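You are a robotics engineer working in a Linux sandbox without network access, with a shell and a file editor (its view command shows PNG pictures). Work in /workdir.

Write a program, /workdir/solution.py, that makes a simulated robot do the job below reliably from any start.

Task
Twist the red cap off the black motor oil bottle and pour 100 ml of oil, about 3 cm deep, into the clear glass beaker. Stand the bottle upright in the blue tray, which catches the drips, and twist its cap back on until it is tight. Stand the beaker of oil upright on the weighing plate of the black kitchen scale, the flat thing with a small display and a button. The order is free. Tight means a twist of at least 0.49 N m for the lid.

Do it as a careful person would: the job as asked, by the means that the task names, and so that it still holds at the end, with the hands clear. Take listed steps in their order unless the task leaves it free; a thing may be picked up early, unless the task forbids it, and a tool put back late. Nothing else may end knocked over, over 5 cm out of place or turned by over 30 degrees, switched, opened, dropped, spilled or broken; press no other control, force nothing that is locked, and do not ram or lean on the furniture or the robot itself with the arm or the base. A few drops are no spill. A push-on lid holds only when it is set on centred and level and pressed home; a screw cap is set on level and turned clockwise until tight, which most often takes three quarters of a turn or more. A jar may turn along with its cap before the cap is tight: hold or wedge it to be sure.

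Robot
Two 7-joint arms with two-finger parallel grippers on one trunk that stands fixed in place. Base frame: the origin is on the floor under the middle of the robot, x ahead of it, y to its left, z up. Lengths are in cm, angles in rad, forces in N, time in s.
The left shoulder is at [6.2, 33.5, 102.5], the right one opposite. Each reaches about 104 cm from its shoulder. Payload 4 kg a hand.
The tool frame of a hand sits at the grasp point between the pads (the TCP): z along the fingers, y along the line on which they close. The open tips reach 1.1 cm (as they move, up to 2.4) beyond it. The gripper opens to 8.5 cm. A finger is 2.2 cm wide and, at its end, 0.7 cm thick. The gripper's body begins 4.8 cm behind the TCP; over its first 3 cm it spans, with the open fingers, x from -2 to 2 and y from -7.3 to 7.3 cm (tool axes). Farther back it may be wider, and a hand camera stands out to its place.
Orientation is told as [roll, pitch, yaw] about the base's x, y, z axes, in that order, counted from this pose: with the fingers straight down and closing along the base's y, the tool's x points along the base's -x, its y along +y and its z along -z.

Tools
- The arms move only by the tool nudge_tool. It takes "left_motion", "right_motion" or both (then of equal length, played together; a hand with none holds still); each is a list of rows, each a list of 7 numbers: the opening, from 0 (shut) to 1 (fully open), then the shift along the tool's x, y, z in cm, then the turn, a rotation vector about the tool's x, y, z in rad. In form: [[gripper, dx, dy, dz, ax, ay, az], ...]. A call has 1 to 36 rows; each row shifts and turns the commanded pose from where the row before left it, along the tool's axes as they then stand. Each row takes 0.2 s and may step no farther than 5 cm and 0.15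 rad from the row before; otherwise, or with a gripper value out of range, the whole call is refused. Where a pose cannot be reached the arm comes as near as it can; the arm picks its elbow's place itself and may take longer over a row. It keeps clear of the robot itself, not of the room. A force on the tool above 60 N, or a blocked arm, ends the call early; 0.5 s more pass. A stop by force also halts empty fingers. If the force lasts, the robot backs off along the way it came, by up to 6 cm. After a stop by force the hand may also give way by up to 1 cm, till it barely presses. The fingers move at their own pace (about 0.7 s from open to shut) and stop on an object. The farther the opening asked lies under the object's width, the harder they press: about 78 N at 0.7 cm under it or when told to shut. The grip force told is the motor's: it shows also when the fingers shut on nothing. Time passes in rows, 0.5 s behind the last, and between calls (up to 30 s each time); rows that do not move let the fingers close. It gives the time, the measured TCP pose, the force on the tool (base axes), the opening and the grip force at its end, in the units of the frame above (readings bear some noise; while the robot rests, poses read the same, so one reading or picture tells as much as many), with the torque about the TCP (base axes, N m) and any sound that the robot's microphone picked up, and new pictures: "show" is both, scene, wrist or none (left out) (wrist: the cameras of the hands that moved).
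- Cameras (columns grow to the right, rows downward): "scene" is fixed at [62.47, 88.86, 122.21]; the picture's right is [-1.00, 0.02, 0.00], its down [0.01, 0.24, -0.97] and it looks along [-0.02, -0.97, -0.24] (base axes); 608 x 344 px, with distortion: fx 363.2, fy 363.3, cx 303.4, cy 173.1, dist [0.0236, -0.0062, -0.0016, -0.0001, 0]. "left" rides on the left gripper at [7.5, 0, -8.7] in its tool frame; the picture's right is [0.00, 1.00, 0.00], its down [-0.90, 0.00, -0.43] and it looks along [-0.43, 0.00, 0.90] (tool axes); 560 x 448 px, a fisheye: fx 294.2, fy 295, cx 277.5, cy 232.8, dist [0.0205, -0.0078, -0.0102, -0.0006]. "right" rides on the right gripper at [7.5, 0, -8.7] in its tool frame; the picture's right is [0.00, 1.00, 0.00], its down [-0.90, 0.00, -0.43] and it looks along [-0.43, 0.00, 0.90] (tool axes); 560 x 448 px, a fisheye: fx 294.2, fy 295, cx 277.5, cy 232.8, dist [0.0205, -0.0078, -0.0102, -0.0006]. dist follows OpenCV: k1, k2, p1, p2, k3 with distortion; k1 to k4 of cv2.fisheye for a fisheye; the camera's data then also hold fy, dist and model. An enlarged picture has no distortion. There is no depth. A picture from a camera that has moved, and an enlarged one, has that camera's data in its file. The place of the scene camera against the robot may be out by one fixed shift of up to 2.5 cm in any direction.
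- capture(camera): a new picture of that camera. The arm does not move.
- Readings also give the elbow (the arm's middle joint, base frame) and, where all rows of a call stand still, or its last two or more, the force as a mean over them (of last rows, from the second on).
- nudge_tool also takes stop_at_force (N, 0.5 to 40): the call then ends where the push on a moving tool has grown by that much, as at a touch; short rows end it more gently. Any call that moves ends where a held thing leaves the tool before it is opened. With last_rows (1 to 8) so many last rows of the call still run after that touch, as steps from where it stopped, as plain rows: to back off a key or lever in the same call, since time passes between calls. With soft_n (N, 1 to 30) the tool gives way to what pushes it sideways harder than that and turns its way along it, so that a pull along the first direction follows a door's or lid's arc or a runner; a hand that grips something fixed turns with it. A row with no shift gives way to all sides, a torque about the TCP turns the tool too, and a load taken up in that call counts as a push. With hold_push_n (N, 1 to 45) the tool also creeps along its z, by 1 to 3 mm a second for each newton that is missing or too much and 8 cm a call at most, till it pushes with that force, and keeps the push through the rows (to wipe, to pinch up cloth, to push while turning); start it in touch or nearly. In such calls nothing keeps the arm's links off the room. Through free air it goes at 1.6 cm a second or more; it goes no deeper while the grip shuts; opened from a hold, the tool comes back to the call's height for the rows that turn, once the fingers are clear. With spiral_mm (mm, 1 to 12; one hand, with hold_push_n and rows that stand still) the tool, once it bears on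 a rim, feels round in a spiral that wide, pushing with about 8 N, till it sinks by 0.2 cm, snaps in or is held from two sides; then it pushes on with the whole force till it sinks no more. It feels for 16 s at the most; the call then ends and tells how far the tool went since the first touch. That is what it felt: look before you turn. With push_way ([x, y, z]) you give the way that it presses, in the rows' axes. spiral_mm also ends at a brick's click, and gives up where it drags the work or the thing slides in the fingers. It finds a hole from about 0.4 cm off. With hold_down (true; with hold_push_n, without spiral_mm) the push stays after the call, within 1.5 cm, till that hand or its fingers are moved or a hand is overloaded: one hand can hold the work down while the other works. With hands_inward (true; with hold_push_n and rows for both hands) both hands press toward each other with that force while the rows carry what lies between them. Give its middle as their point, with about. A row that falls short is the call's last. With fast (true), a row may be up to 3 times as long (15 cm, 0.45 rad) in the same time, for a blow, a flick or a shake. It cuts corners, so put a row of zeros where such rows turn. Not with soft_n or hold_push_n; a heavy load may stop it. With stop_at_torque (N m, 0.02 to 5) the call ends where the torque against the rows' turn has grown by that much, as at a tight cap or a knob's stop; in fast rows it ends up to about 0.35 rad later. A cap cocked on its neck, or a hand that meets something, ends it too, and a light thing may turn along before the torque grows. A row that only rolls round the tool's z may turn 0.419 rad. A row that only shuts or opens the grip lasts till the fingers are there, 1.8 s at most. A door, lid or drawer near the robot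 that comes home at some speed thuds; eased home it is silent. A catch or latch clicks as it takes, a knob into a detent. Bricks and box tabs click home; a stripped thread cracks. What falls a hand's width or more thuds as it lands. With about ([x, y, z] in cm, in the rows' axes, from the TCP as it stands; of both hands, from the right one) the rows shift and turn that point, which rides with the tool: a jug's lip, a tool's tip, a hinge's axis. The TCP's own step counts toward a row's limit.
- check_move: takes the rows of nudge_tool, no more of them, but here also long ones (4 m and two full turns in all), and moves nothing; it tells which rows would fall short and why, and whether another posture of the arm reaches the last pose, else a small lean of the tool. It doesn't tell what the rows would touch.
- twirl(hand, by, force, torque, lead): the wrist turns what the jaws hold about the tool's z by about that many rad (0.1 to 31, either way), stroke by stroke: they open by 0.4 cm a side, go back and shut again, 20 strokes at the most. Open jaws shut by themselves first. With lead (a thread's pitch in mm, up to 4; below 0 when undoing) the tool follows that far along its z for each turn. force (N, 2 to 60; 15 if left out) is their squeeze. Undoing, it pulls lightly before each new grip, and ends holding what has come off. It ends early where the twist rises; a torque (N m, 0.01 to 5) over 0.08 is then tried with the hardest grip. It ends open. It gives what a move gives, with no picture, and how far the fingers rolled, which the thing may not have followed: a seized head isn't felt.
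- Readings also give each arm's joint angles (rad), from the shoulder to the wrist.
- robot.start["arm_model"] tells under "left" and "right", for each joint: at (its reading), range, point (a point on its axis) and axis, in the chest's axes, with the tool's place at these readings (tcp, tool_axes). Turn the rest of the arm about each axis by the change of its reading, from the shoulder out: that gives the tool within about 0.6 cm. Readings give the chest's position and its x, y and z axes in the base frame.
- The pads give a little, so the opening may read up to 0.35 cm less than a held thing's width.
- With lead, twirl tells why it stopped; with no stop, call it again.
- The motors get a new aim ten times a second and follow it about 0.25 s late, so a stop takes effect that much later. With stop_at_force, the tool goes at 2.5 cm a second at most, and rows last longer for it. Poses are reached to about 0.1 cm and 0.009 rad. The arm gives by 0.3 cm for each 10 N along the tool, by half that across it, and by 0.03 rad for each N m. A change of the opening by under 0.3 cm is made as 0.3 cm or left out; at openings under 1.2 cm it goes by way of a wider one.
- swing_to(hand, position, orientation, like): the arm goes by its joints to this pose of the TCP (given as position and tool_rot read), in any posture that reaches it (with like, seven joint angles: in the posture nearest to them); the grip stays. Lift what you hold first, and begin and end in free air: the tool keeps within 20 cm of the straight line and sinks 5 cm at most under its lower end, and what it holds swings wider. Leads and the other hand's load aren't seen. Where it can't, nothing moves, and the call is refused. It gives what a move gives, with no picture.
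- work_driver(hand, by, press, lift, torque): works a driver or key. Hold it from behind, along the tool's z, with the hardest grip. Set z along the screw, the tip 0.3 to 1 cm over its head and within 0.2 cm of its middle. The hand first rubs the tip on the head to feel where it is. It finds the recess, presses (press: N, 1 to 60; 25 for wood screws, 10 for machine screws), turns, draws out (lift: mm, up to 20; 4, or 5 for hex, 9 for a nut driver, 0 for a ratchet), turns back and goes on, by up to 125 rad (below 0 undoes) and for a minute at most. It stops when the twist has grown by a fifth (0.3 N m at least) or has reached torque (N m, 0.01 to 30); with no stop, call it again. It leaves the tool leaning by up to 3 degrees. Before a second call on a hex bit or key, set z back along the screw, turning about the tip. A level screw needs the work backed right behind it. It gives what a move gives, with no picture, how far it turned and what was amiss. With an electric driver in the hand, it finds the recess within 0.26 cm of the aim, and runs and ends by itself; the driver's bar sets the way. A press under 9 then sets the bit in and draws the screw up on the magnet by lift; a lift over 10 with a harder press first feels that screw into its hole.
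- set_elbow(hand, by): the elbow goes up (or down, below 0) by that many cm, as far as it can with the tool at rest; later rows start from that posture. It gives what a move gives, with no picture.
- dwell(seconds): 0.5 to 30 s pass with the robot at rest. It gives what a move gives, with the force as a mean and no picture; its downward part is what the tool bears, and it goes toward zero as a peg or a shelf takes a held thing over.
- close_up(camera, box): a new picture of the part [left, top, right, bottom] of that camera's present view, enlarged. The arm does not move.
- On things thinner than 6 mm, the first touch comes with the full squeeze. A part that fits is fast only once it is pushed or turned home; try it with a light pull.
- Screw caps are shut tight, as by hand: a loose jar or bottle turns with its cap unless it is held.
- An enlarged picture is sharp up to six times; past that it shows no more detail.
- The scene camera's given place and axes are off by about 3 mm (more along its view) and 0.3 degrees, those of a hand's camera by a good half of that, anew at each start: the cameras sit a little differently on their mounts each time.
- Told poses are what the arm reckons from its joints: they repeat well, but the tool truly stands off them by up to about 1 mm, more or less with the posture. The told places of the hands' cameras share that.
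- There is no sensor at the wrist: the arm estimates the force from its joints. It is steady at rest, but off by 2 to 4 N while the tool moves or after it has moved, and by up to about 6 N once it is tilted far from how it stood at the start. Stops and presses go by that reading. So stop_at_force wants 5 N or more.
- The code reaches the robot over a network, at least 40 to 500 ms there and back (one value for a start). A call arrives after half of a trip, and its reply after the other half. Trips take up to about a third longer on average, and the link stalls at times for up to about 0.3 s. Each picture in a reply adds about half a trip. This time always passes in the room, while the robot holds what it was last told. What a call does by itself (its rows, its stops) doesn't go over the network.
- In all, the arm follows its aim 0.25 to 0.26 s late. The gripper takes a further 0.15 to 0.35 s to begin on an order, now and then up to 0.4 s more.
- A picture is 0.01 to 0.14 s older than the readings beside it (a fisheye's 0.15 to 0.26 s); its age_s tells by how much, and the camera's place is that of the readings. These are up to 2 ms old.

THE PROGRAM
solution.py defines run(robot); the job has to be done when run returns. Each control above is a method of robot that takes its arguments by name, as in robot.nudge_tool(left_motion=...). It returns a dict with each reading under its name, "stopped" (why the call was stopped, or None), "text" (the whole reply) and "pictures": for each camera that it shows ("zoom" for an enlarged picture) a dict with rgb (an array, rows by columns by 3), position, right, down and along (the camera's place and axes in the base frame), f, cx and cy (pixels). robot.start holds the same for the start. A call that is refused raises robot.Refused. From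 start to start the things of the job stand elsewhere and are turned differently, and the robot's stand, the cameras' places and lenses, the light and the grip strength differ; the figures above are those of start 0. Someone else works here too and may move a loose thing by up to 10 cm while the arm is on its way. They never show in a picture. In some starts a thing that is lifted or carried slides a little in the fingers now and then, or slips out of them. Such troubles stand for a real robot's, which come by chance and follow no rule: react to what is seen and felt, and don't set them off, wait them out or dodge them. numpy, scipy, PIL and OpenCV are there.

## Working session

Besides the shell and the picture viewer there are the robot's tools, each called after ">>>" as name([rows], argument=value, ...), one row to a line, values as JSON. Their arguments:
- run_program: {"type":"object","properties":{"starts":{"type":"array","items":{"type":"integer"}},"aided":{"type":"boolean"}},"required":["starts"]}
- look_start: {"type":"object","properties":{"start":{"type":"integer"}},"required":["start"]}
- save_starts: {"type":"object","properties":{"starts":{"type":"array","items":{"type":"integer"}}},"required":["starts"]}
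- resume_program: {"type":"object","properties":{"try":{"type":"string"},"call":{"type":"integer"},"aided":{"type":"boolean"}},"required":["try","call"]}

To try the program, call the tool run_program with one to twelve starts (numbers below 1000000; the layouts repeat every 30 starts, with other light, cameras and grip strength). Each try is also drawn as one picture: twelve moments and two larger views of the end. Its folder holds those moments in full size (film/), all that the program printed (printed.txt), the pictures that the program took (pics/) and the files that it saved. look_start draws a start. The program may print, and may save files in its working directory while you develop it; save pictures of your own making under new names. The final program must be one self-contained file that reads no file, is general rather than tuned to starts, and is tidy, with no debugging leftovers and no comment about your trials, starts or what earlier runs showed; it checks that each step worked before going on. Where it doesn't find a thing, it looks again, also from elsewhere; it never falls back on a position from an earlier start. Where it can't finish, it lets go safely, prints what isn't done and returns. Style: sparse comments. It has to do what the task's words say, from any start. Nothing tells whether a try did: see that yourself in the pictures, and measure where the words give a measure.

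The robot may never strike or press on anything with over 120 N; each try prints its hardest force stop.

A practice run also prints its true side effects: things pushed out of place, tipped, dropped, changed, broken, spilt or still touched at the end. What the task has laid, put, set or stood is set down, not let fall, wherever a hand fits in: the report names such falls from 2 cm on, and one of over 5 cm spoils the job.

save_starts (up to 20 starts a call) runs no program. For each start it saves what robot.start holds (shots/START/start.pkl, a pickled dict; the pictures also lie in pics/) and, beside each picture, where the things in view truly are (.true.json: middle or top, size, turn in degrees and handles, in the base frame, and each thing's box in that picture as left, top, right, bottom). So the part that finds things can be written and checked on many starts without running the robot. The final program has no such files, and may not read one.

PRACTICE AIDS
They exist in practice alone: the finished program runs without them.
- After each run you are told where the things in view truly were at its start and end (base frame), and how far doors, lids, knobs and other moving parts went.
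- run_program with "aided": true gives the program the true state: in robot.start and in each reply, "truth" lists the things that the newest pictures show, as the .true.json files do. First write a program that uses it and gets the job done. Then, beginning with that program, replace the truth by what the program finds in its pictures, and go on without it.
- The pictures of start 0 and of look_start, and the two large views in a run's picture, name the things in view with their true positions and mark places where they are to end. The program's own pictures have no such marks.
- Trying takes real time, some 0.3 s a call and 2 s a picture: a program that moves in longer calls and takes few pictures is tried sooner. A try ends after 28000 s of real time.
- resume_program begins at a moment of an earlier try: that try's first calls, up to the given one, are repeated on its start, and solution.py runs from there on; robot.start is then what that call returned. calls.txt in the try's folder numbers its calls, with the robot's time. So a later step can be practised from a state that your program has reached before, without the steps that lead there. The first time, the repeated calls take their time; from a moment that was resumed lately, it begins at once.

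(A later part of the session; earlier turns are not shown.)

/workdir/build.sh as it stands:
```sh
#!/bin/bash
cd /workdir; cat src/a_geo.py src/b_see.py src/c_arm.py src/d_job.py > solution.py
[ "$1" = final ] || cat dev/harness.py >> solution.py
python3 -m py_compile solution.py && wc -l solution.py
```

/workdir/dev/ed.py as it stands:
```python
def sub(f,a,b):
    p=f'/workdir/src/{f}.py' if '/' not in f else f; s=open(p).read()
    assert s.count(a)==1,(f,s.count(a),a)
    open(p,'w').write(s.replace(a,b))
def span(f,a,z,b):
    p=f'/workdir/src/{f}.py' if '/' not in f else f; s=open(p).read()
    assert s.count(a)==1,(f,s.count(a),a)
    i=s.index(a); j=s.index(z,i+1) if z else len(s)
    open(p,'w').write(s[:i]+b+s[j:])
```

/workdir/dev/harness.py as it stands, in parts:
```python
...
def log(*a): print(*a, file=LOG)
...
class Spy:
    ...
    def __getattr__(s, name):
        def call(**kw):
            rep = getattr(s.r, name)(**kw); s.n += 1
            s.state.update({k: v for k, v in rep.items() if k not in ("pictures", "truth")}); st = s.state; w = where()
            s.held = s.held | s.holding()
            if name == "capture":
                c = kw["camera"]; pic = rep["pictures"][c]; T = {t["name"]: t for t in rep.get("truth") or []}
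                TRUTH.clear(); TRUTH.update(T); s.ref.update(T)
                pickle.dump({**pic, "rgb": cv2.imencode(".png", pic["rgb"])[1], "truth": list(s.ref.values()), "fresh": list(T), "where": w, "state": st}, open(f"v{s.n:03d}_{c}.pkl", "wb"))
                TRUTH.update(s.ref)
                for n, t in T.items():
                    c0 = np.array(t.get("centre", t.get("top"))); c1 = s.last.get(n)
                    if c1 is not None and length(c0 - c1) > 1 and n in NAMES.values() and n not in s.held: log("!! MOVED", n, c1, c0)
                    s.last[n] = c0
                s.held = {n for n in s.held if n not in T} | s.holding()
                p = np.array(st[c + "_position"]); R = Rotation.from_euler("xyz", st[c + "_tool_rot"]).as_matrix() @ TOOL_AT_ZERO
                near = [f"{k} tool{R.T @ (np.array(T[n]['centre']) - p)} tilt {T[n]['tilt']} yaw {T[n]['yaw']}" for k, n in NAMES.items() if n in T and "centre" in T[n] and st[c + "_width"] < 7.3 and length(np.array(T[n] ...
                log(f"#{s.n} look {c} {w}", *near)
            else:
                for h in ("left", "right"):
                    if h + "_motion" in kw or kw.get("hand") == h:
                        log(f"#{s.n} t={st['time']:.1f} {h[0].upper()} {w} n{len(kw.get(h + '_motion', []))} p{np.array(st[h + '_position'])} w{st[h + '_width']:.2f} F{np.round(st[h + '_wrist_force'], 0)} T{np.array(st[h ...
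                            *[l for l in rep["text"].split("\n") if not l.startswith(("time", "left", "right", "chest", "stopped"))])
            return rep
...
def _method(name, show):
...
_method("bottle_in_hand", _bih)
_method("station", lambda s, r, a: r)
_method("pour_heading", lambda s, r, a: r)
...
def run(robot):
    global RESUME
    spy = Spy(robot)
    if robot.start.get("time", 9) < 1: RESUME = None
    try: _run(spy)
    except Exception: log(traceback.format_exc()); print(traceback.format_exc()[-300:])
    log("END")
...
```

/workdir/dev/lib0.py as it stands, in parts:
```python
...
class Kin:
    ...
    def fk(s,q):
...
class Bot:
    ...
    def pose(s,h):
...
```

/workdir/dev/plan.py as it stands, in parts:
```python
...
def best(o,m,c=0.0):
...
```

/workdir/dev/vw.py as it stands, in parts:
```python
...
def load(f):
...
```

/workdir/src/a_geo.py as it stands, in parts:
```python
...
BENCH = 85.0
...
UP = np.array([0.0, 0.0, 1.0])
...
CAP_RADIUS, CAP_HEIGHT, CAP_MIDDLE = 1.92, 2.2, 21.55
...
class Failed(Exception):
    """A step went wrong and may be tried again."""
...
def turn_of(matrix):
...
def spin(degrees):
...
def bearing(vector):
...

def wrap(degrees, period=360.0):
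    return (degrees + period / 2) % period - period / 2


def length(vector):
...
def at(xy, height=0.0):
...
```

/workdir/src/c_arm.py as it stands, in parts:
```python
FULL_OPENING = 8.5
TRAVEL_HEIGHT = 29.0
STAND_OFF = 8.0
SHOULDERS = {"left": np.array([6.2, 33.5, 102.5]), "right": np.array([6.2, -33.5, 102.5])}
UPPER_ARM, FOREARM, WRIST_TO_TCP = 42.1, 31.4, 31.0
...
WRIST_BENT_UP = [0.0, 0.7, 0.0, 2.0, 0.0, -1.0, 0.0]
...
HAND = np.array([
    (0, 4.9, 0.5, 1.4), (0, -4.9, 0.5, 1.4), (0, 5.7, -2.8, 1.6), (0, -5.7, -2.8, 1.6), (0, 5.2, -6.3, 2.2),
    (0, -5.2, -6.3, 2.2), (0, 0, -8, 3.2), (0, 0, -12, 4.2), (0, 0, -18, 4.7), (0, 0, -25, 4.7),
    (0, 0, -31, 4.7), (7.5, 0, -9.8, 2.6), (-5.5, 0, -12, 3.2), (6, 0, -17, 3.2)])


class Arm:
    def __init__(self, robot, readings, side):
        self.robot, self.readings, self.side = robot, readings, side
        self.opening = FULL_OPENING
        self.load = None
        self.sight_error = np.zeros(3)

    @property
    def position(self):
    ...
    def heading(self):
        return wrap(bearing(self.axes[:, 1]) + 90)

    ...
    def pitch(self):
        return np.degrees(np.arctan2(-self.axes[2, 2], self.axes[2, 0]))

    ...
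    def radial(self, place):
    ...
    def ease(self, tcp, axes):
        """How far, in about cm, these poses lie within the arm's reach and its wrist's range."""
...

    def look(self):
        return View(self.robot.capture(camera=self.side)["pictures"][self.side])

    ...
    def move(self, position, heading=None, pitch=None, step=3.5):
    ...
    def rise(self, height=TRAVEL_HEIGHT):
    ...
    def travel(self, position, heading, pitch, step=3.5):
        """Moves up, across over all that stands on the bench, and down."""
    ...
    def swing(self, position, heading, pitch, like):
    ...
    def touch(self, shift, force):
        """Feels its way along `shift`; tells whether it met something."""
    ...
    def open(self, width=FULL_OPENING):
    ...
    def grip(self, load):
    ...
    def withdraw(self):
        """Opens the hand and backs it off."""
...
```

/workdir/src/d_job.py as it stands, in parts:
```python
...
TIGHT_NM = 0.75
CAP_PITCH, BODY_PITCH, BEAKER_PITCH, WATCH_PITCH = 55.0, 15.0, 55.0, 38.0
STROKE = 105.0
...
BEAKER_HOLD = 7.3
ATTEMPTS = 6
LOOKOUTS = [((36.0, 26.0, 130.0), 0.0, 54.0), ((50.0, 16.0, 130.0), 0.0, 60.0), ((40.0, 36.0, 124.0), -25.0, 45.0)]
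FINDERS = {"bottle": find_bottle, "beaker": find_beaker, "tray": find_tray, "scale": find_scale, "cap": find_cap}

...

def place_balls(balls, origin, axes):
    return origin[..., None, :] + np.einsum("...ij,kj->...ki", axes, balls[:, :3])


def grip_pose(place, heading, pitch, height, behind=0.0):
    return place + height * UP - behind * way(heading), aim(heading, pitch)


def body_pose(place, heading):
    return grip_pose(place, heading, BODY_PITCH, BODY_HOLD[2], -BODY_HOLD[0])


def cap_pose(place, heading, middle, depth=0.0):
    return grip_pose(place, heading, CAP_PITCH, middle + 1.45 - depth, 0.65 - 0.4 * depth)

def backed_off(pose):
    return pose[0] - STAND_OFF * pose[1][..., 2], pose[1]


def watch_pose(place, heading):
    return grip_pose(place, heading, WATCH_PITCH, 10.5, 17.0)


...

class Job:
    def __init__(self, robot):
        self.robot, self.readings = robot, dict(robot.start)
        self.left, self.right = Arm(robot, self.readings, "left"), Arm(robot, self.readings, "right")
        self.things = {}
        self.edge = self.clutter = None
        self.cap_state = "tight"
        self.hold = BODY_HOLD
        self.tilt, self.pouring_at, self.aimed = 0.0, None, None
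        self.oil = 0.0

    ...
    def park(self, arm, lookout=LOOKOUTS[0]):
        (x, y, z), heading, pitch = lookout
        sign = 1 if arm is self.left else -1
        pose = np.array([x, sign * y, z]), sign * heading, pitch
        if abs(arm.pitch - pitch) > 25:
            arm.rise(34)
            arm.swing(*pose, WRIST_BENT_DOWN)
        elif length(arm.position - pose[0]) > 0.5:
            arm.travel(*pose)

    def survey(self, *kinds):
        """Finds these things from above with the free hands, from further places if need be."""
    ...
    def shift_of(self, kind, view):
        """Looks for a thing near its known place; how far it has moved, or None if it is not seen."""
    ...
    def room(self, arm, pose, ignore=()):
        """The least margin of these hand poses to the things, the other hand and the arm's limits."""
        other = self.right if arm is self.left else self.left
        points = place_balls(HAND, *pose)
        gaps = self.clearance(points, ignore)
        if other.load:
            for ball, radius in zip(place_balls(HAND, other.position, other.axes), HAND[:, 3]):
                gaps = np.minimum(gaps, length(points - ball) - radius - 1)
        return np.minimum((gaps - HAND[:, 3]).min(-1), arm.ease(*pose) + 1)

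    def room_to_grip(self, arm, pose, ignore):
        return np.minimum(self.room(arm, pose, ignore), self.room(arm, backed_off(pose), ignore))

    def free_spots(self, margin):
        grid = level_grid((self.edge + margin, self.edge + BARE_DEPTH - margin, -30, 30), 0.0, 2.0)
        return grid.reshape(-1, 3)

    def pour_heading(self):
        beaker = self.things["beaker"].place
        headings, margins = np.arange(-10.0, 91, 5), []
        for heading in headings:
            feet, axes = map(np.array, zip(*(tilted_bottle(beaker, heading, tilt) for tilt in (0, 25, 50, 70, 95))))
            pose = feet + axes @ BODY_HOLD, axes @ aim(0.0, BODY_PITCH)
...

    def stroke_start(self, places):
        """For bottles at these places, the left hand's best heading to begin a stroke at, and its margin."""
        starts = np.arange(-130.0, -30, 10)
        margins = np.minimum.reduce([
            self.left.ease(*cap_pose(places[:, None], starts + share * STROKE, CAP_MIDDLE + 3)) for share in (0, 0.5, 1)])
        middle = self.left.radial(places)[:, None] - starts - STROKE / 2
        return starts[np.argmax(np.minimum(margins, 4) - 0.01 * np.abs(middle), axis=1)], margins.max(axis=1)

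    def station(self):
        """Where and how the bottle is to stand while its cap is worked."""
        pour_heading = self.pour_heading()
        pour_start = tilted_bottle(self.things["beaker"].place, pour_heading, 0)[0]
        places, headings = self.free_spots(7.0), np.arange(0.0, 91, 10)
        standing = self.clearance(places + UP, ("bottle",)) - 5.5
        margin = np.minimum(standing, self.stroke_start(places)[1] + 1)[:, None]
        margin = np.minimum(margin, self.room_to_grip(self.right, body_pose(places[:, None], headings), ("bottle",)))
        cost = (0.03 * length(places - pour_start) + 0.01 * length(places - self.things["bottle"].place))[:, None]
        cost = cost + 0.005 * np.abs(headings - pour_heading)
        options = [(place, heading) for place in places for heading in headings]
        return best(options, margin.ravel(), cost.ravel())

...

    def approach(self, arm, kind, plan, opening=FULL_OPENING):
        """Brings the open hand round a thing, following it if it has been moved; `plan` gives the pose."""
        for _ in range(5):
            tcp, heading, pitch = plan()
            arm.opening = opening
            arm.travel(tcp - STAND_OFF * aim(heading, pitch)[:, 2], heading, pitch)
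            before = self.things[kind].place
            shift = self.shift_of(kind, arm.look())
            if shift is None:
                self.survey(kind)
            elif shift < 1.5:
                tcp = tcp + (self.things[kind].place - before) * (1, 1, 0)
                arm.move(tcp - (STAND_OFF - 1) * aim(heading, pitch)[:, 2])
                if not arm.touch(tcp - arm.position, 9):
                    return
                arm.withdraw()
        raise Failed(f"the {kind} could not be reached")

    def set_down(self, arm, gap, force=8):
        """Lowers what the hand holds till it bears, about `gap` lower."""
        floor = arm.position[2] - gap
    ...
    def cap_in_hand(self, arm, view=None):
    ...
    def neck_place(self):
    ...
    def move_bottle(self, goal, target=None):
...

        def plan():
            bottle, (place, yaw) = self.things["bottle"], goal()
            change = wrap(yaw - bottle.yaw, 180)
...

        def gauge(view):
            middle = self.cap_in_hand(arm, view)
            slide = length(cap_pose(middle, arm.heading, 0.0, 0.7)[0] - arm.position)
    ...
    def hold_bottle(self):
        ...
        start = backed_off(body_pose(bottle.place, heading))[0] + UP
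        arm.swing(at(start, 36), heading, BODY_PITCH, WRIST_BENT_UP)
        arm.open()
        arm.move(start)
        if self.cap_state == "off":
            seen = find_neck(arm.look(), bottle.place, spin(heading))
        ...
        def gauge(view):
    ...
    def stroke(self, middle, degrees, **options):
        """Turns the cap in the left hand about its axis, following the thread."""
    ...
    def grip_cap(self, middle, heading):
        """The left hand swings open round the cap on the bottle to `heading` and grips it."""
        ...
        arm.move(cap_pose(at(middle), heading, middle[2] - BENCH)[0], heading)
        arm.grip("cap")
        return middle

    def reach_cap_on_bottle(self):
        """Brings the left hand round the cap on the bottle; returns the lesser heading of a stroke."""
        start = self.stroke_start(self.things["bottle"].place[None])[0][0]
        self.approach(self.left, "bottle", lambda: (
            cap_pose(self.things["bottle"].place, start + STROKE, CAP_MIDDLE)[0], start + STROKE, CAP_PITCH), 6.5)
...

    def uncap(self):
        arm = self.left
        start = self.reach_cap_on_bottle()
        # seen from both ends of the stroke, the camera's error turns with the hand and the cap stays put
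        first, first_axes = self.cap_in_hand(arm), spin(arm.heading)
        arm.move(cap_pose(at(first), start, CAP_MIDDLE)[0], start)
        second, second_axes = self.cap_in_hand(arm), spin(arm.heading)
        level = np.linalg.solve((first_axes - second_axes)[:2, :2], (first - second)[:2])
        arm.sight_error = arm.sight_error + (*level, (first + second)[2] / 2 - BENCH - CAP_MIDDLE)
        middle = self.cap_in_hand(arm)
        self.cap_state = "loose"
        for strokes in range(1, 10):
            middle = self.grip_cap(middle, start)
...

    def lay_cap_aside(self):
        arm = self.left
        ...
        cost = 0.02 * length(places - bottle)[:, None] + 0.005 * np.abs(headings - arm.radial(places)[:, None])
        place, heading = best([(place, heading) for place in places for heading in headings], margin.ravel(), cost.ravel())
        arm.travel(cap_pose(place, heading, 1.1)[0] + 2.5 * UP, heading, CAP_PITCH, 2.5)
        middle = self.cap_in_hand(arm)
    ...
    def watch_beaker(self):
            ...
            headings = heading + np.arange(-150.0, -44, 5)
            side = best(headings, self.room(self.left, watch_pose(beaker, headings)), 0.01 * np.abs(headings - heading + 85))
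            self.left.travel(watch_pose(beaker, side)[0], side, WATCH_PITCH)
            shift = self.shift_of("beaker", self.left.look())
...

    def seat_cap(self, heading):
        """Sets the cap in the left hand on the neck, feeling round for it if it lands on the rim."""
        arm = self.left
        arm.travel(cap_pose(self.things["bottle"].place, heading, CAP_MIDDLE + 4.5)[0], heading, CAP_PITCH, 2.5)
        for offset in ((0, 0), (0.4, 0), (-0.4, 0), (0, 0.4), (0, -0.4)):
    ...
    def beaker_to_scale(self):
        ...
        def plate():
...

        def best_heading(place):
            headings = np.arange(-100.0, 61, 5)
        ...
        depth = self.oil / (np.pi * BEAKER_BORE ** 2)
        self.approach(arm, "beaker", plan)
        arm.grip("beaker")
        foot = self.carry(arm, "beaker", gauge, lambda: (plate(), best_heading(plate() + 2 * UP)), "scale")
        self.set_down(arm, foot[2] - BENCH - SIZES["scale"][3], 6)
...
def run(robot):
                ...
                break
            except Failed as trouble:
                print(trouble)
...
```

>>> run_program(starts=[2,3], aided=true)

```text
start 2: the program ran to its end; ended at 133 s after 63 calls; force stops 0; side effects: oil bottle is still touched; oil bottle/cap is still touched; picture: runs/022_start2/film.png
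truly, at the start (base frame, cm): motor oil bottle middle [51.6, -7.0, 96.1], turned 130.0 degrees; lab beaker middle [57.7, 13.3, 89.7], turned 2.0 degrees; bolt tray top [65.0, -22.8, 85.2], turned 170.0 degrees; kitchen scale pan top [62.6, 29.0, 86.8], turned -90.0 degrees; lid middle [51.6, -7.0, 106.5], turned 130.0 degrees; kitchen scale tare button middle [52.2, 23.5, 86.9], slid to -0.0 (shut 0.0, open 0.2); kitchen scale middle [60.8, 29.0, 85.9], turned -90.0 degrees; vice jaw middle [46.5, 55.0, 92.0], slid to 0.0 (shut 0.0, open 8.0); vice screw bar middle [39.0, 55.0, 89.6], turned to 0.0 degrees (shut 0.0, open 200.0)
truly, at the end (base frame, cm): motor oil bottle middle [64.0, -0.3, 96.2], turned -171.0 degrees; lab beaker middle [57.7, 13.3, 89.7], turned 2.0 degrees; bolt tray top [65.0, -22.8, 85.2], turned 170.0 degrees; kitchen scale pan top [62.6, 29.0, 86.8], turned -90.0 degrees; lid middle [54.4, -12.6, 112.7], turned 135.0 degrees; blue bolt tray middle [65.0, -22.8, 87.0], turned 170.0 degrees; kitchen scale tare button middle [52.2, 23.5, 86.9], slid to -0.0 (shut 0.0, open 0.2); kitchen scale middle [60.8, 29.0, 85.9], turned -90.0 degrees; yellow nut tray middle [82.8, 23.0, 86.7], turned -90.0 degrees; nail brush middle [94.8, 23.0, 86.7], turned -85.0 degrees; booted cable terminal middle [99.2, -22.9, 86.2], turned 51.0 degrees
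truly, parts that move: kitchen scale tare button slides from 0 (shut) to 2 (open) mm: -0 at the start, -0 to -0 on the way, -0 at the end; vice jaw slides from 0 (shut) to 80 (open) mm: 0 at the start, 0 to 0 on the way, 0 at the end; vice screw bar turns from 0 (shut) to 200 (open) degrees: 0 at the start, 0 to 0 on the way, 0 at the end
the left arm did not get through: out of reach
on.py", line 1282, in _drv
    try: return _drive(s, poses, **o)
                ~~~~~~^^^^^^^^^^^^^^^
  File "solution.py", line 498, in drive
    raise Failed(f"the {self.side} arm did not get through: {stopped or 'out of reach'}")
<run_path>.Failed: the left arm did not get through: out of reach

start 3: the program ran to its end; ended at 82 s after 32 calls; force stops 0; side effects: oil bottle is still touched; picture: runs/022_start3/film.png
truly, at the start (base frame, cm): motor oil bottle middle [66.2, -14.5, 96.1], turned 14.0 degrees; lab beaker middle [69.4, -1.6, 89.7], turned 108.0 degrees; bolt tray top [54.0, -37.0, 85.2], turned -44.0 degrees; kitchen scale pan top [72.1, 24.0, 86.8], turned -90.0 degrees; lid middle [66.2, -14.5, 106.5], turned 14.0 degrees; kitchen scale tare button middle [61.7, 18.5, 86.9], slid to -0.0 (shut 0.0, open 0.2)
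truly, at the end (base frame, cm): motor oil bottle middle [58.0, -8.3, 96.2], turned 61.0 degrees; lab beaker middle [69.4, -1.6, 89.7], turned 108.0 degrees; bolt tray top [54.0, -37.0, 85.2], turned -44.0 degrees; kitchen scale pan top [72.1, 24.0, 86.8], turned -90.0 degrees; lid middle [57.9, -8.3, 106.6], turned 61.0 degrees; blue bolt tray middle [54.0, -37.0, 87.0], turned -44.0 degrees; kitchen scale tare button middle [61.7, 18.5, 86.9], slid to -0.0 (shut 0.0, open 0.2); kitchen scale middle [70.3, 24.0, 85.9], turned -90.0 degrees
truly, parts that move: kitchen scale tare button slides from 0 (shut) to 2 (open) mm: -0 at the start, -0 to -0 on the way, -0 at the end
the left arm did not get through: out of reach
on.py", line 1282, in _drv
    try: return _drive(s, poses, **o)
                ~~~~~~^^^^^^^^^^^^^^^
  File "solution.py", line 498, in drive
    raise Failed(f"the {self.side} arm did not get through: {stopped or 'out of reach'}")
<run_path>.Failed: the left arm did not get through: out of reach
```

```bash
cd /workdir && grep -h "!! target" runs/022*/log.txt | cut -c1-700; ls runs/022_start3/film | tail -3
```

```text
!! target [ 48.11 -20.11 114.  ] h10 at [ 53.88 -12.76 113.98] h16 p55 left hand would fall short: row 1 (row 1: the arm would meet the other arm; short by 9.3 cm and 0.105 rad; no clear posture reaches the last pose from here; it does with the tool turned by [-0.367, 0.314, -0.209] rad about the base axes)
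!! target [ 53.44  -9.39 113.73] h15 at [ 52.75  -8.87 114.87] h15 p55 left hand would fall short: row 1 (row 1: the arm would meet the other arm; short by 1.4 cm and 0.0 rad; no clear posture reaches the last pose from here; it does with the tool turned by [-0.105, -0.209, -0.105] rad about the base axes)
09_73s.png
10_79s.png
11_82s.png
```

```bash
cd /workdir && python3 - <<'E'
import pickle,numpy as np
np.set_printoptions(precision=2,suppress=True,linewidth=170)
d=pickle.load(open('shots/0/start.pkl','rb'))
for s in('left','right'):
    m=d['arm_model'][s]
    for k in m: print(s,k,np.array(m[k]).round(2).tolist())
E
cat dev/plan.py; head -40 dev/reach.py; grep -h -E "^#2[5-7] " runs/022_start3/log.txt | cut -c1-220
```

```text
left at [0.36, 0.04, -0.18, 1.28, 0.01, 1.82, 2.61]
left range [[-3.05, 3.05], [-2.2, 2.2], [-3.05, 3.05], [0.03, 2.53], [-3.05, 3.05], [-2.04, 2.04], [-3.05, 3.05]]
left point [[6.0, 33.0, -12.84], [6.19, 33.5, 0.0], [7.25, 33.79, 21.02], [7.77, 32.92, 42.04], [24.82, 22.09, 47.24], [33.64, 16.85, 49.87], [33.62, 16.85, 33.13]]
left axis [[0.0, 0.0, -1.0], [0.35, 0.94, 0.0], [0.04, -0.02, 1.0], [0.51, 0.86, -0.01], [0.83, -0.49, 0.25], [0.51, 0.86, 0.0], [-0.0, 0.0, -1.0]]
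import pickle,time,types,sys
exec(''.join(open(f'src/{n}.py').read() for n in('a_geo','b_see','c_arm','d_job')))
np.set_printoptions(precision=1,suppress=True,linewidth=170)
_best=best
def best(o,m,c=0.0):
    i=_best(np.arange(len(o)),m,c); M.append(round(float(m[i]),1)); return o[i]
for s in range(10):
    L,R=[pickle.load(open(f'runs/014_start{s}/{n}.pkl','rb')) for n in('sl','sr')]
    V=[View(L),View(R)]; M=[]
    j=Job(types.SimpleNamespace(start=L['state'])); j.edge=find_edge(V)
    j.things={k:FINDERS[k](V,(j.edge,*WORK_ZONE[1:])) for k in('bottle','beaker','tray','scale')}
    j.clutter=find_clutter(V,j.things.values(),j.edge); t0=time.time()
    p,h=j.station()
    print(s,j.edge,'bk',j.things['beaker'].place[:2],'bo',j.things['bottle'].place[:2],'W',p[:2],h,'pour',j.pour_heading(),'stroke',j.stroke_start(p[None]),M,round(time.time()-t0,2))
exec(open('dev/lib0.py').read())
s=pickle.load(open('shots/0/start.pkl','rb'))
K={h:Kin(s['arm_model'][h],np.array(s['chest position'])) for h in('left','right')}
home={'left':[0.312, -0.023, -0.143, 1.318, 0.185, 1.456, -0.436],'right':[0.426, -0.031, -0.038, 1.33, 0.194, 1.449, -0.452]}
def follow(h,p,R):
    q=np.array(home[h]); p0,R0_,_,_=K[h].fk(q); w=logr(R0_.T@R)
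    for k in range(1,9):
        q,e,P=ik(K[h],p0+(p-p0)*k/8,R0_@rv(w*k/8),q,iters=16 if k<8 else 60)
    return q,e,P
for b in ([50,-6],[52,-14],[60,-5],[70,-3],[75,-5],[66,-18],[54,-37],[69,-46],[48,-35],[65,-23]):
    print('bottle',b)
    for hd in range(-90,136,15):
        R=aim(hd,15); d=np.array([np.cos(np.radians(hd)),np.sin(np.radians(hd)),0])
        q,e,P=follow('right',np.r_[b,97]-2.3*d,R)
        m=np.minimum(q-K['right'].lo,K['right'].hi-q)
        if e<.3: print('   ',hd,q.round(2),'margin',m.min().round(2),'elbow',P[3].round(),'wrist',P[5].round())
#25 look right open_bottle>hold_bottle
#26 t=73.0 R open_bottle>hold_bottle>touch n28 p[56.9  -9.94 96.84] w8.53 F[-2.  1. -3.] T[ 0.29 -0.44 -0.09] q[ 0.4  0.8  0.7  2.2  1.2 -1.6 -0.5]
#27 t=75.2 R open_bottle>hold_bottle>grip>open n1 p[ 56.96 -10.02  96.87] w5.75 F[-1.  1. -2.] T[ 0.31 -0.16 -0.02] q[ 0.4  0.8  0.7  2.2  1.2 -1.6 -0.5]Traceback (most recent call last):
  File "<stdin>", line 6, in <module>
numpy._core._exceptions._UFuncOutputCastingError: Cannot cast ufunc 'multiply' output from dtype('float64') to dtype('bool') with casting rule 'same_kind'
```

View /workdir/runs/022_start3/film/11_82s.png

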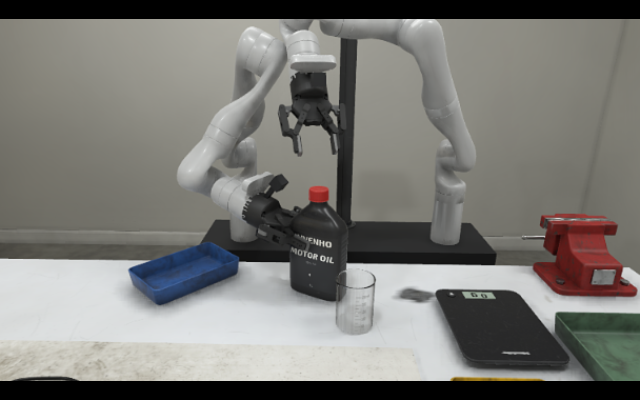

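```bash
cd /workdir && grep -n "class Kin" -A28 dev/lib0.py | head -60; python3 - <<'E'
import sys; sys.path.insert(0,'/workdir/dev')
exec(open('dev/lib0.py').read())
import vw,glob
np.set_printoptions(precision=1,suppress=True,linewidth=170)
s=pickle.load(open('shots/0/start.pkl','rb'))
K={h:Kin(s['arm_model'][h],np.array(s['chest position'])) for h in('left','right')}
for run,ql in(('022_start3',[ 0.8,0.6,-0.4,0.9,0.9,1.6,-1.4]),('022_start2',[0.9,0.7,-0.2,0.7,0.8,1.6,-1.3]),('021_start5',None),('021_start6',None),('021_start1',None)):
    fs=sorted(glob.glob(f'runs/{run}/v*.pkl')); d=[x for x in map(vw.load,fs[:30]) if 'uncap' in x['where']][-1]; st=d['state']
    P=K['right'].fk(np.array(st['right_joint angles']))[2]
    print(run,'R elbow',st['right_elbow'],np.array(P)[3:].round().tolist(),st['right_joint angles'])
    if ql: print('   L',np.array(K['left'].fk(np.array(ql))[2])[3:].round().tolist())
E
```

```text
20:class Kin:
21-    def __init__(s, m, chest):
22-        s.at=np.array(m['at']); s.lo,s.hi=np.array(m['range']).T
23-        s.pt=np.array(m['point'])+chest; s.ax=np.array(m['axis']); s.ax/=np.linalg.norm(s.ax,axis=1)[:,None]
24-        s.tcp=np.array(m['tcp'])+chest; s.R=Rot.from_matrix(np.array(m['tool_axes']).T).as_matrix()
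25-    def fk(s,q):
26-        R=np.eye(3); t=np.zeros(3); P=[];A=[]
27-        Rs=Rot.from_rotvec(s.ax*(q-s.at)[:,None]).as_matrix()
28-        for i in range(7):
29-            P.append(R@s.pt[i]+t); A.append(R@s.ax[i])
30-            t=t+R@(s.pt[i]-Rs[i]@s.pt[i]); R=R@Rs[i]
31-        return R@s.tcp+t,R@s.R,np.array(P),np.array(A)
32-
33-class Bot:
34-    def __init__(s, robot):
35-        s.r=robot; s.last=robot.start; s.grip={h:min(1.0,robot.start[h+'_width']/8.5) for h in ('left','right')}
36-        s.n=0; s.log=[]
37-    def pose(s,h):
38-        return np.array(s.last[h+'_position']), Rot.from_euler('xyz',s.last[h+'_tool_rot']).as_matrix()@R0
39-    def take(s,rep):
40-        s.last={**s.last,**rep}
41-        if rep.get('stopped'): print('  STOPPED',rep['stopped'])
42-        for l in rep['text'].split('\n'):
43-            if not l.startswith(('time','left_','right_','chest','left joints','right joints')): print('  >>',l)
44-        return rep
45-    def rows(s,h,path,grip=None):
46-        p,R=s.pose(h); out=[]
47-        if grip is not None: s.grip[h]=grip
48-        for p2,R2 in path:
022_start3 R elbow [34.01, -21.7, 131.79] [[34.0, -22.0, 132.0], [39.0, -31.0, 114.0], [42.0, -36.0, 105.0], [50.0, -22.0, 101.0]] [0.407, 0.791, 0.7, 2.164, 1.152, -1.625, -0.476]
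   L [[23.0, 17.0, 137.0], [31.0, -2.0, 140.0], [36.0, -12.0, 141.0], [46.0, -8.0, 128.0]]
022_start2 R elbow [37.4, -25.39, 129.51] [[37.0, -25.0, 129.0], [34.0, -13.0, 113.0], [32.0, -6.0, 105.0], [48.0, -3.0, 101.0]] [0.26, 0.885, -0.784, 2.082, -0.689, -1.391, 0.674]
   L [[23.0, 12.0, 135.0], [33.0, -6.0, 139.0], [39.0, -15.0, 140.0], [48.0, -11.0, 127.0]]
021_start5 R elbow [34.01, -18.9, 130.49] [[34.0, -19.0, 130.0], [41.0, -29.0, 113.0], [44.0, -34.0, 105.0], [53.0, -20.0, 101.0]] [0.489, 0.831, 0.761, 2.094, 1.073, -1.625, -0.565]
021_start6 R elbow [27.02, -15.0, 134.2] [[27.0, -15.0, 134.0], [33.0, -10.0, 115.0], [36.0, -7.0, 105.0], [51.0, -2.0, 101.0]] [0.728, 0.716, 0.042, 2.032, -0.4, -0.929, 0.129]
021_start1 R elbow [33.3, -16.7, 130.11] [[33.0, -17.0, 130.0], [41.0, -27.0, 113.0], [45.0, -32.0, 105.0], [53.0, -18.0, 101.0]] [0.56, 0.845, 0.789, 2.082, 1.042, -1.62, -0.604]
```

```bash
cd /workdir && python3 - <<'E'
import sys; sys.path.insert(0,'dev')
from ed import *
J='d_job'; C='c_arm'
sub(C,'(0, 0, -31, 4.7)','(0, 0, -31, 6.0)')
sub(C,'''    def look(self):''','''    def balls(self):
        """Balls that enclose the arm and its hand as they stand: middles and radii."""
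        elbow = np.array(self.readings[self.side + "_elbow"], float)
        ends = SHOULDERS[self.side], self.position - WRIST_TO_TCP * self.axes[:, 2]
        links = np.vstack([np.linspace(elbow, end, 7) for end in ends])
        return zip([*links, *place_balls(HAND, self.position, self.axes)], [7.0] * len(links) + list(HAND[:, 3]))

    def reaches(self, *poses):
        """Whether the robot could take this hand through the poses from where it is."""
        poses = [(self.position, self.axes), *poses]
        rows = [[float(x) for x in (self.opening / FULL_OPENING, *axes.T @ (end[0] - position), *turn_of(axes.T @ end[1]))]
                for (position, axes), end in zip(poses, poses[1:])]
        return "would fall short" not in self.robot.check_move(**{self.side + "_motion": rows})["text"]

    def gets_to(self, pose):
        """Whether the hand could travel to this pose by its stand-off."""
        return self.reaches(overhead((self.position, self.axes)), overhead(backed_off(pose)), backed_off(pose), pose)

    def look(self):''')
sub(C,'''class Arm:''','''def place_balls(balls, origin, axes):
    return origin[..., None, :] + np.einsum("...ij,kj->...ki", axes, balls[:, :3])


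def backed_off(pose):
    return pose[0] - STAND_OFF * pose[1][..., 2], pose[1]


def overhead(pose):
    return np.maximum(pose[0], (-np.inf, -np.inf, BENCH + TRAVEL_HEIGHT)), pose[1]


class Arm:''')
span(J,'def place_balls','def grip_pose','')
span(J,'def backed_off','def watch_pose','')
span(J,'def best(','class Job','''def best(options, margin, cost=0.0, possible=None):
    """The possible option with the least cost among those with a good margin, else with the best margin."""
    order = np.argsort(cost - np.minimum(margin, 3.5) - 0.05 * np.minimum(margin, 8))
    for rank in range(int(len(order) ** 0.5)):
        if possible is None or possible(options[order[rank ** 2]]):
            return options[order[rank ** 2]]
    raise Failed("no way was found for the arm")


''')
span(J,'        if other.load:','    def free_spots','''        if other.load:
            for ball, radius in other.balls():
                gaps = np.minimum(gaps, length(points - ball) - radius - 1)
        return np.minimum((gaps - HAND[:, 3]).min(-1), arm.ease(*pose) + 1)

    def room_to_grip(self, arm, pose, ignore):
        poses = pose, backed_off(pose), overhead(backed_off(pose))
        return np.minimum.reduce([self.room(arm, pose, ignore) for pose in poses])

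    def grip_heading(self, arm, kind, pose_at, margin=np.inf, cost=0.0):
        """The heading from which the hand best grips a thing; `pose_at` gives the pose for a place and heading."""
        place = self.things[kind].place
        headings = arm.radial(place) + SWERVES
        margin = np.minimum(margin, self.room_to_grip(arm, pose_at(place, headings), (kind,)))
        return best(headings, margin, cost + 0.01 * np.abs(SWERVES), lambda heading: arm.gets_to(pose_at(place, heading)))

''')
sub(J,'ATTEMPTS = 6\n','SWERVES = np.arange(-80.0, 81, 5)\nATTEMPTS = 6\n')
sub(J,'FINDERS =','SWING_POSE = np.array([54.0, -14.0, 121.0]), 45.0, BODY_PITCH\nFINDERS =')
span(J,'    def stroke_start','    def station','''    def stroke_room(self, places):
        """The left hand's margin for a whole stroke on a cap at each of these places."""
        starts = np.arange(-130.0, -95, 10)
        return np.minimum.reduce([self.left.ease(*cap_pose(places[:, None], starts + share * STROKE, CAP_MIDDLE + 3))
                                  for share in (0, 0.5, 1)]).max(axis=1)

''')
sub(J,'self.stroke_start(places)[1] + 1','self.stroke_room(places) + 1')
sub(J,'''        margin = np.minimum(margin, self.room_to_grip(self.right, body_pose(places[:, None], headings), ("bottle",)))
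''','''        pose = body_pose(places[:, None], headings)
        margin = np.minimum.reduce(np.broadcast_arrays(
            margin, self.room(self.right, pose, ("bottle",)), self.room(self.right, backed_off(pose), ("bottle",))))
''')
span(J,'    def approach','    def set_down','''    def approach(self, arm, kind, plan, opening=FULL_OPENING):
        """Brings the open hand round a thing, following it if it has been moved; `plan` gives the pose."""
        arm.opening = opening
        for _ in range(5):
            tcp, axes = plan()
            arm.travel(backed_off((tcp, axes))[0], *angles(axes))
            before = self.things[kind].place
            shift = self.shift_of(kind, arm.look())
            if shift is None:
                self.survey(kind)
            elif shift < 1.5:
                tcp = tcp + (self.things[kind].place - before) * (1, 1, 0)
                arm.move(tcp - (STAND_OFF - 1) * axes[:, 2])
                if not arm.touch(tcp - arm.position, 9):
                    return
                arm.withdraw()
        raise Failed(f"the {kind} could not be reached")

''')
sub('a_geo','def wrap(','''def angles(axes):
    """The heading and pitch of tool axes."""
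    return wrap(bearing(axes[:, 1]) + 90), np.degrees(np.arctan2(-axes[2, 2], axes[2, 0]))


def wrap(''')
sub(C,'return wrap(bearing(self.axes[:, 1]) + 90)','return angles(self.axes)[0]')
sub(C,'return np.degrees(np.arctan2(-self.axes[2, 2], self.axes[2, 0]))','return angles(self.axes)[1]')
span(J,'''        def plan():
            bottle, (place, yaw)''','        def gauge(view):\n            middle = self.cap_in','''        def pose_at(place, heading):
            return cap_pose(place, heading, CAP_MIDDLE, 0.7)

        def plan():
            bottle, (place, yaw) = self.things["bottle"], goal()
            arrivals = arm.radial(bottle.place) + SWERVES + wrap(yaw - bottle.yaw, 180)
            margin = self.room_to_grip(arm, pose_at(place + 2 * UP, arrivals), ("bottle",))
            cost = 0.0002 * (SWERVES ** 2 + (arrivals - arm.radial(place)) ** 2)
            return pose_at(bottle.place, self.grip_heading(arm, "bottle", pose_at, margin, cost))

''')
sub(J,'''        arm.swing(at(start, 36), heading, BODY_PITCH, WRIST_BENT_UP)
        arm.open()
        arm.move(start)
''','''        arm.swing(*SWING_POSE, WRIST_BENT_UP)
        arm.opening = FULL_OPENING
        arm.move(at(start, 30), heading)
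        arm.move(start)
''')
sub(J,'''            arm.rise(34)
            arm.swing''','''            if arm.pitch < pitch:
                arm.rise(30)
                arm.move(*SWING_POSE)
            arm.swing''')
span(J,'    def reach_cap_on_bottle','    def uncap','''    def stroke_ends(self):
        """The headings between which the left hand, which is at the cap, can turn it."""
        arm, place = self.left, self.things["bottle"].place

        def farthest(turns):
            headings = arm.heading + turns
            for heading in headings[self.room(arm, cap_pose(place, headings, CAP_MIDDLE + 3), ("bottle",)) > 0]:
                if arm.reaches(*(cap_pose(place, x, CAP_MIDDLE + 4) for x in np.linspace(arm.heading, heading, 5))):
                    return heading
            return arm.heading

        high = farthest(np.arange(STROKE / 2, 0, -7.5))
        low = farthest(np.arange(high - STROKE - arm.heading, 0, 7.5))
        if high - low < 45:
            raise Failed("the left hand has no room to turn the cap")
        return low, high

    def reach_cap_on_bottle(self):
        def pose_at(place, heading):
            return cap_pose(place, heading, CAP_MIDDLE)

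        self.approach(self.left, "bottle", lambda: pose_at(
            self.things["bottle"].place, self.grip_heading(self.left, "bottle", pose_at)), 6.5)

''')
span(J,'        start = self.reach_cap_on_bottle()\n        # seen','        level = np.linalg','''        self.reach_cap_on_bottle()
        low, high = self.stroke_ends()
        # seen from both ends of the stroke, the camera's error turns with the hand and the cap stays put
        middle, sights = self.cap_in_hand(arm), []
        for heading in (high, low):
            arm.move(cap_pose(at(middle), heading, CAP_MIDDLE)[0], heading)
            sights += [self.cap_in_hand(arm), spin(arm.heading)]
        first, first_axes, second, second_axes = sights
''')
span(J,'        for strokes in range(1, 10):','    def lay_cap_aside','''        for turned in np.arange(1, 12) * (high - low):
            middle = self.grip_cap(middle, low)
            if self.stroke(middle, high - low):
                raise Failed("the cap does not turn")
            if turned < 280:
                continue
            seated = arm.position
            if not arm.touch(3 * UP, 12):
                self.cap_state = "off"
                self.right.sight_error += spin(-self.right.heading) @ (self.neck_place() - at(middle))
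                return
            arm.move(seated)
        raise Failed("the cap does not come off")

''')
span(J,'        place, heading = best([(place, heading) for place in places for heading in headings], margin.ravel(), cost.ravel())\n        arm.travel(cap_pose(place, heading, 1.1)','        arm.travel(cap_pose(place, heading, 1.1)','''        place, heading = best(list(itertools.product(places, headings)), margin.ravel(), cost.ravel(),
                              lambda option: arm.gets_to(cap_pose(*option, 1.1)))
''')
sub(J,'''        options = [(place, heading) for place in places for heading in headings]
        return best(options,''','''        return best(list(itertools.product(places, headings)),''')
sub(J,'''            side = best(headings, self.room(self.left, watch_pose(beaker, headings)), 0.01 * np.abs(headings - heading + 85))
''','''            side = best(headings, self.room(self.left, watch_pose(beaker, headings)), 0.01 * np.abs(headings - heading + 85),
                        lambda side: self.left.gets_to(watch_pose(beaker, side)))
''')
span(J,'''        def plan():
            place = self.things["cap"].place''','        arm.grip("cap")\n        del','''        def pose_at(place, heading):
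            return cap_pose(place, heading, 1.2)

        if "cap" not in self.things:
            self.survey("cap")
        self.approach(arm, "cap", lambda: pose_at(self.things["cap"].place, self.grip_heading(arm, "cap", pose_at)), 6.5)
''')
sub(J,'''    def seat_cap(self, heading):''','''    def seat_cap(self):''')
sub(J,'''        arm.travel(cap_pose(self.things["bottle"].place, heading, CAP_MIDDLE + 4.5)[0], heading''','''        heading = self.grip_heading(arm, "bottle", lambda place, heading: cap_pose(place, heading, CAP_MIDDLE))
        arm.travel(cap_pose(self.things["bottle"].place, heading, CAP_MIDDLE + 4.5)[0], heading''')
span(J,'            start = self.stroke_start(self.things["bottle"].place[None])[0][0]\n            self.seat_cap','                self.cap_state = "tight"\n                arm.with','''            self.seat_cap()
        else:
            self.reach_cap_on_bottle()
        low, high = self.stroke_ends()
        middle = self.cap_in_hand(arm)
        for _ in range(12):
            middle = self.grip_cap(middle, high)
            stopped = self.stroke(middle, low - high, hold_push_n=8, push_way=arm.downward, stop_at_torque=TIGHT_NM)
            if stopped and high - arm.heading < 25:
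''')
span(J,'        def best_heading(place):','        def gauge(view):\n            held','''        def pose_at(place, heading):
            return grip_pose(place, heading, BEAKER_PITCH, BEAKER_HOLD)

        def goal():
            headings = arm.radial(plate()) + SWERVES
            margin = self.room_to_grip(arm, pose_at(plate() + 2 * UP, headings), ("beaker",))
            return plate(), best(headings, margin, 0.01 * np.abs(SWERVES))

''')
sub(J,'self.approach(arm, "beaker", plan)','self.approach(arm, "beaker", lambda: pose_at(self.things["beaker"].place, self.grip_heading(arm, "beaker", pose_at)))')
sub(J,'lambda: (plate(), best_heading(plate() + 2 * UP)), "scale")','goal, "scale")')
sub(J,'except Failed as trouble:','except (Failed, robot.Refused) as trouble:')
H='dev/harness.py'
sub(H,'''            if name == "capture":
''','''            if name == "check_move": log(f"#{s.n} check {w}", rep["text"][:150].replace("\\n", "|"))
            elif name == "capture":
''')
sub(H,'''s.state.update({k: v for k, v in rep.items() if k not in ("pictures", "truth")})''','''s.state.update({k: v for k, v in rep.items() if k not in ("pictures", "truth") and name != "check_move"})''')
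sub(H,'_method("station"','_method("stroke_ends", lambda s, r, a: np.array(r))\n_method("station"')
sub(H,'print(traceback.format_exc()[-300:])','print("CRASH", traceback.format_exc()[-90:])')
s=open('dev/plan.py').read().replace("def best(o,m,c=0.0):","def best(o,m,c=0.0,p=None):").replace("'stroke',j.stroke_start(p[None])","'stroke',j.stroke_room(p[None])"); open('dev/plan.py','w').write(s)
E
./build.sh; python3 dev/plan.py
```

```text
1350 solution.py
0 50.0 bk [60.2  7.8] bo [70.6 -2.9] W [57. -6.] 70.0 pour 25.0 stroke [3.8] [6.1, 4.8, 6.1] 0.06
1 49.5 bk [57.8 10.6] bo [56.5 -5.3] W [58.5 -4. ] 60.0 pour 25.0 stroke [3.2] [5.8, 4.2, 5.8] 0.05
2 45.0 bk [57.8 13.3] bo [51.6 -6.8] W [60.  0.] 60.0 pour 25.0 stroke [2.9] [7.5, 3.9, 7.5] 0.05
3 45.0 bk [69.5 -1.2] bo [ 66.3 -14.3] W [ 56. -10.] 60.0 pour 25.0 stroke [3.2] [7.7, 3.6, 7.7] 0.06
4 44.75 bk [69.6  7.2] bo [ 54.4 -13.3] W [59.8 -2. ] 60.0 pour 25.0 stroke [2.7] [9.2, 3.7, 9.2] 0.06
5 39.75 bk [52.8  4.6] bo [ 51.5 -12.1] W [56.8 -8. ] 60.0 pour 60.0 stroke [3.3] [6.2, 3.7, 6.2] 0.06
6 49.5 bk [70.6 16.4] bo [74.9 -5.7] W [60.5  8. ] 20.0 pour 25.0 stroke [3.9] [10.0, 3.8, 10.0] 0.06
7 49.5 bk [60.4 12.7] bo [68.7 -2. ] W [58.5 -2. ] 60.0 pour 25.0 stroke [3.7] [9.1, 4.3, 9.1] 0.06
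8 49.5 bk [58.1 18.6] bo [ 54.9 -11.5] W [60.5  4. ] 10.0 pour 25.0 stroke [3.3] [11.4, 4.1, 11.4] 0.06
9 44.75 bk [65.7 11.3] bo [56.9 -2.4] W [55.8 -2. ] 70.0 pour 25.0 stroke [5.9] [12.6, 6.9, 12.6] 0.06
```

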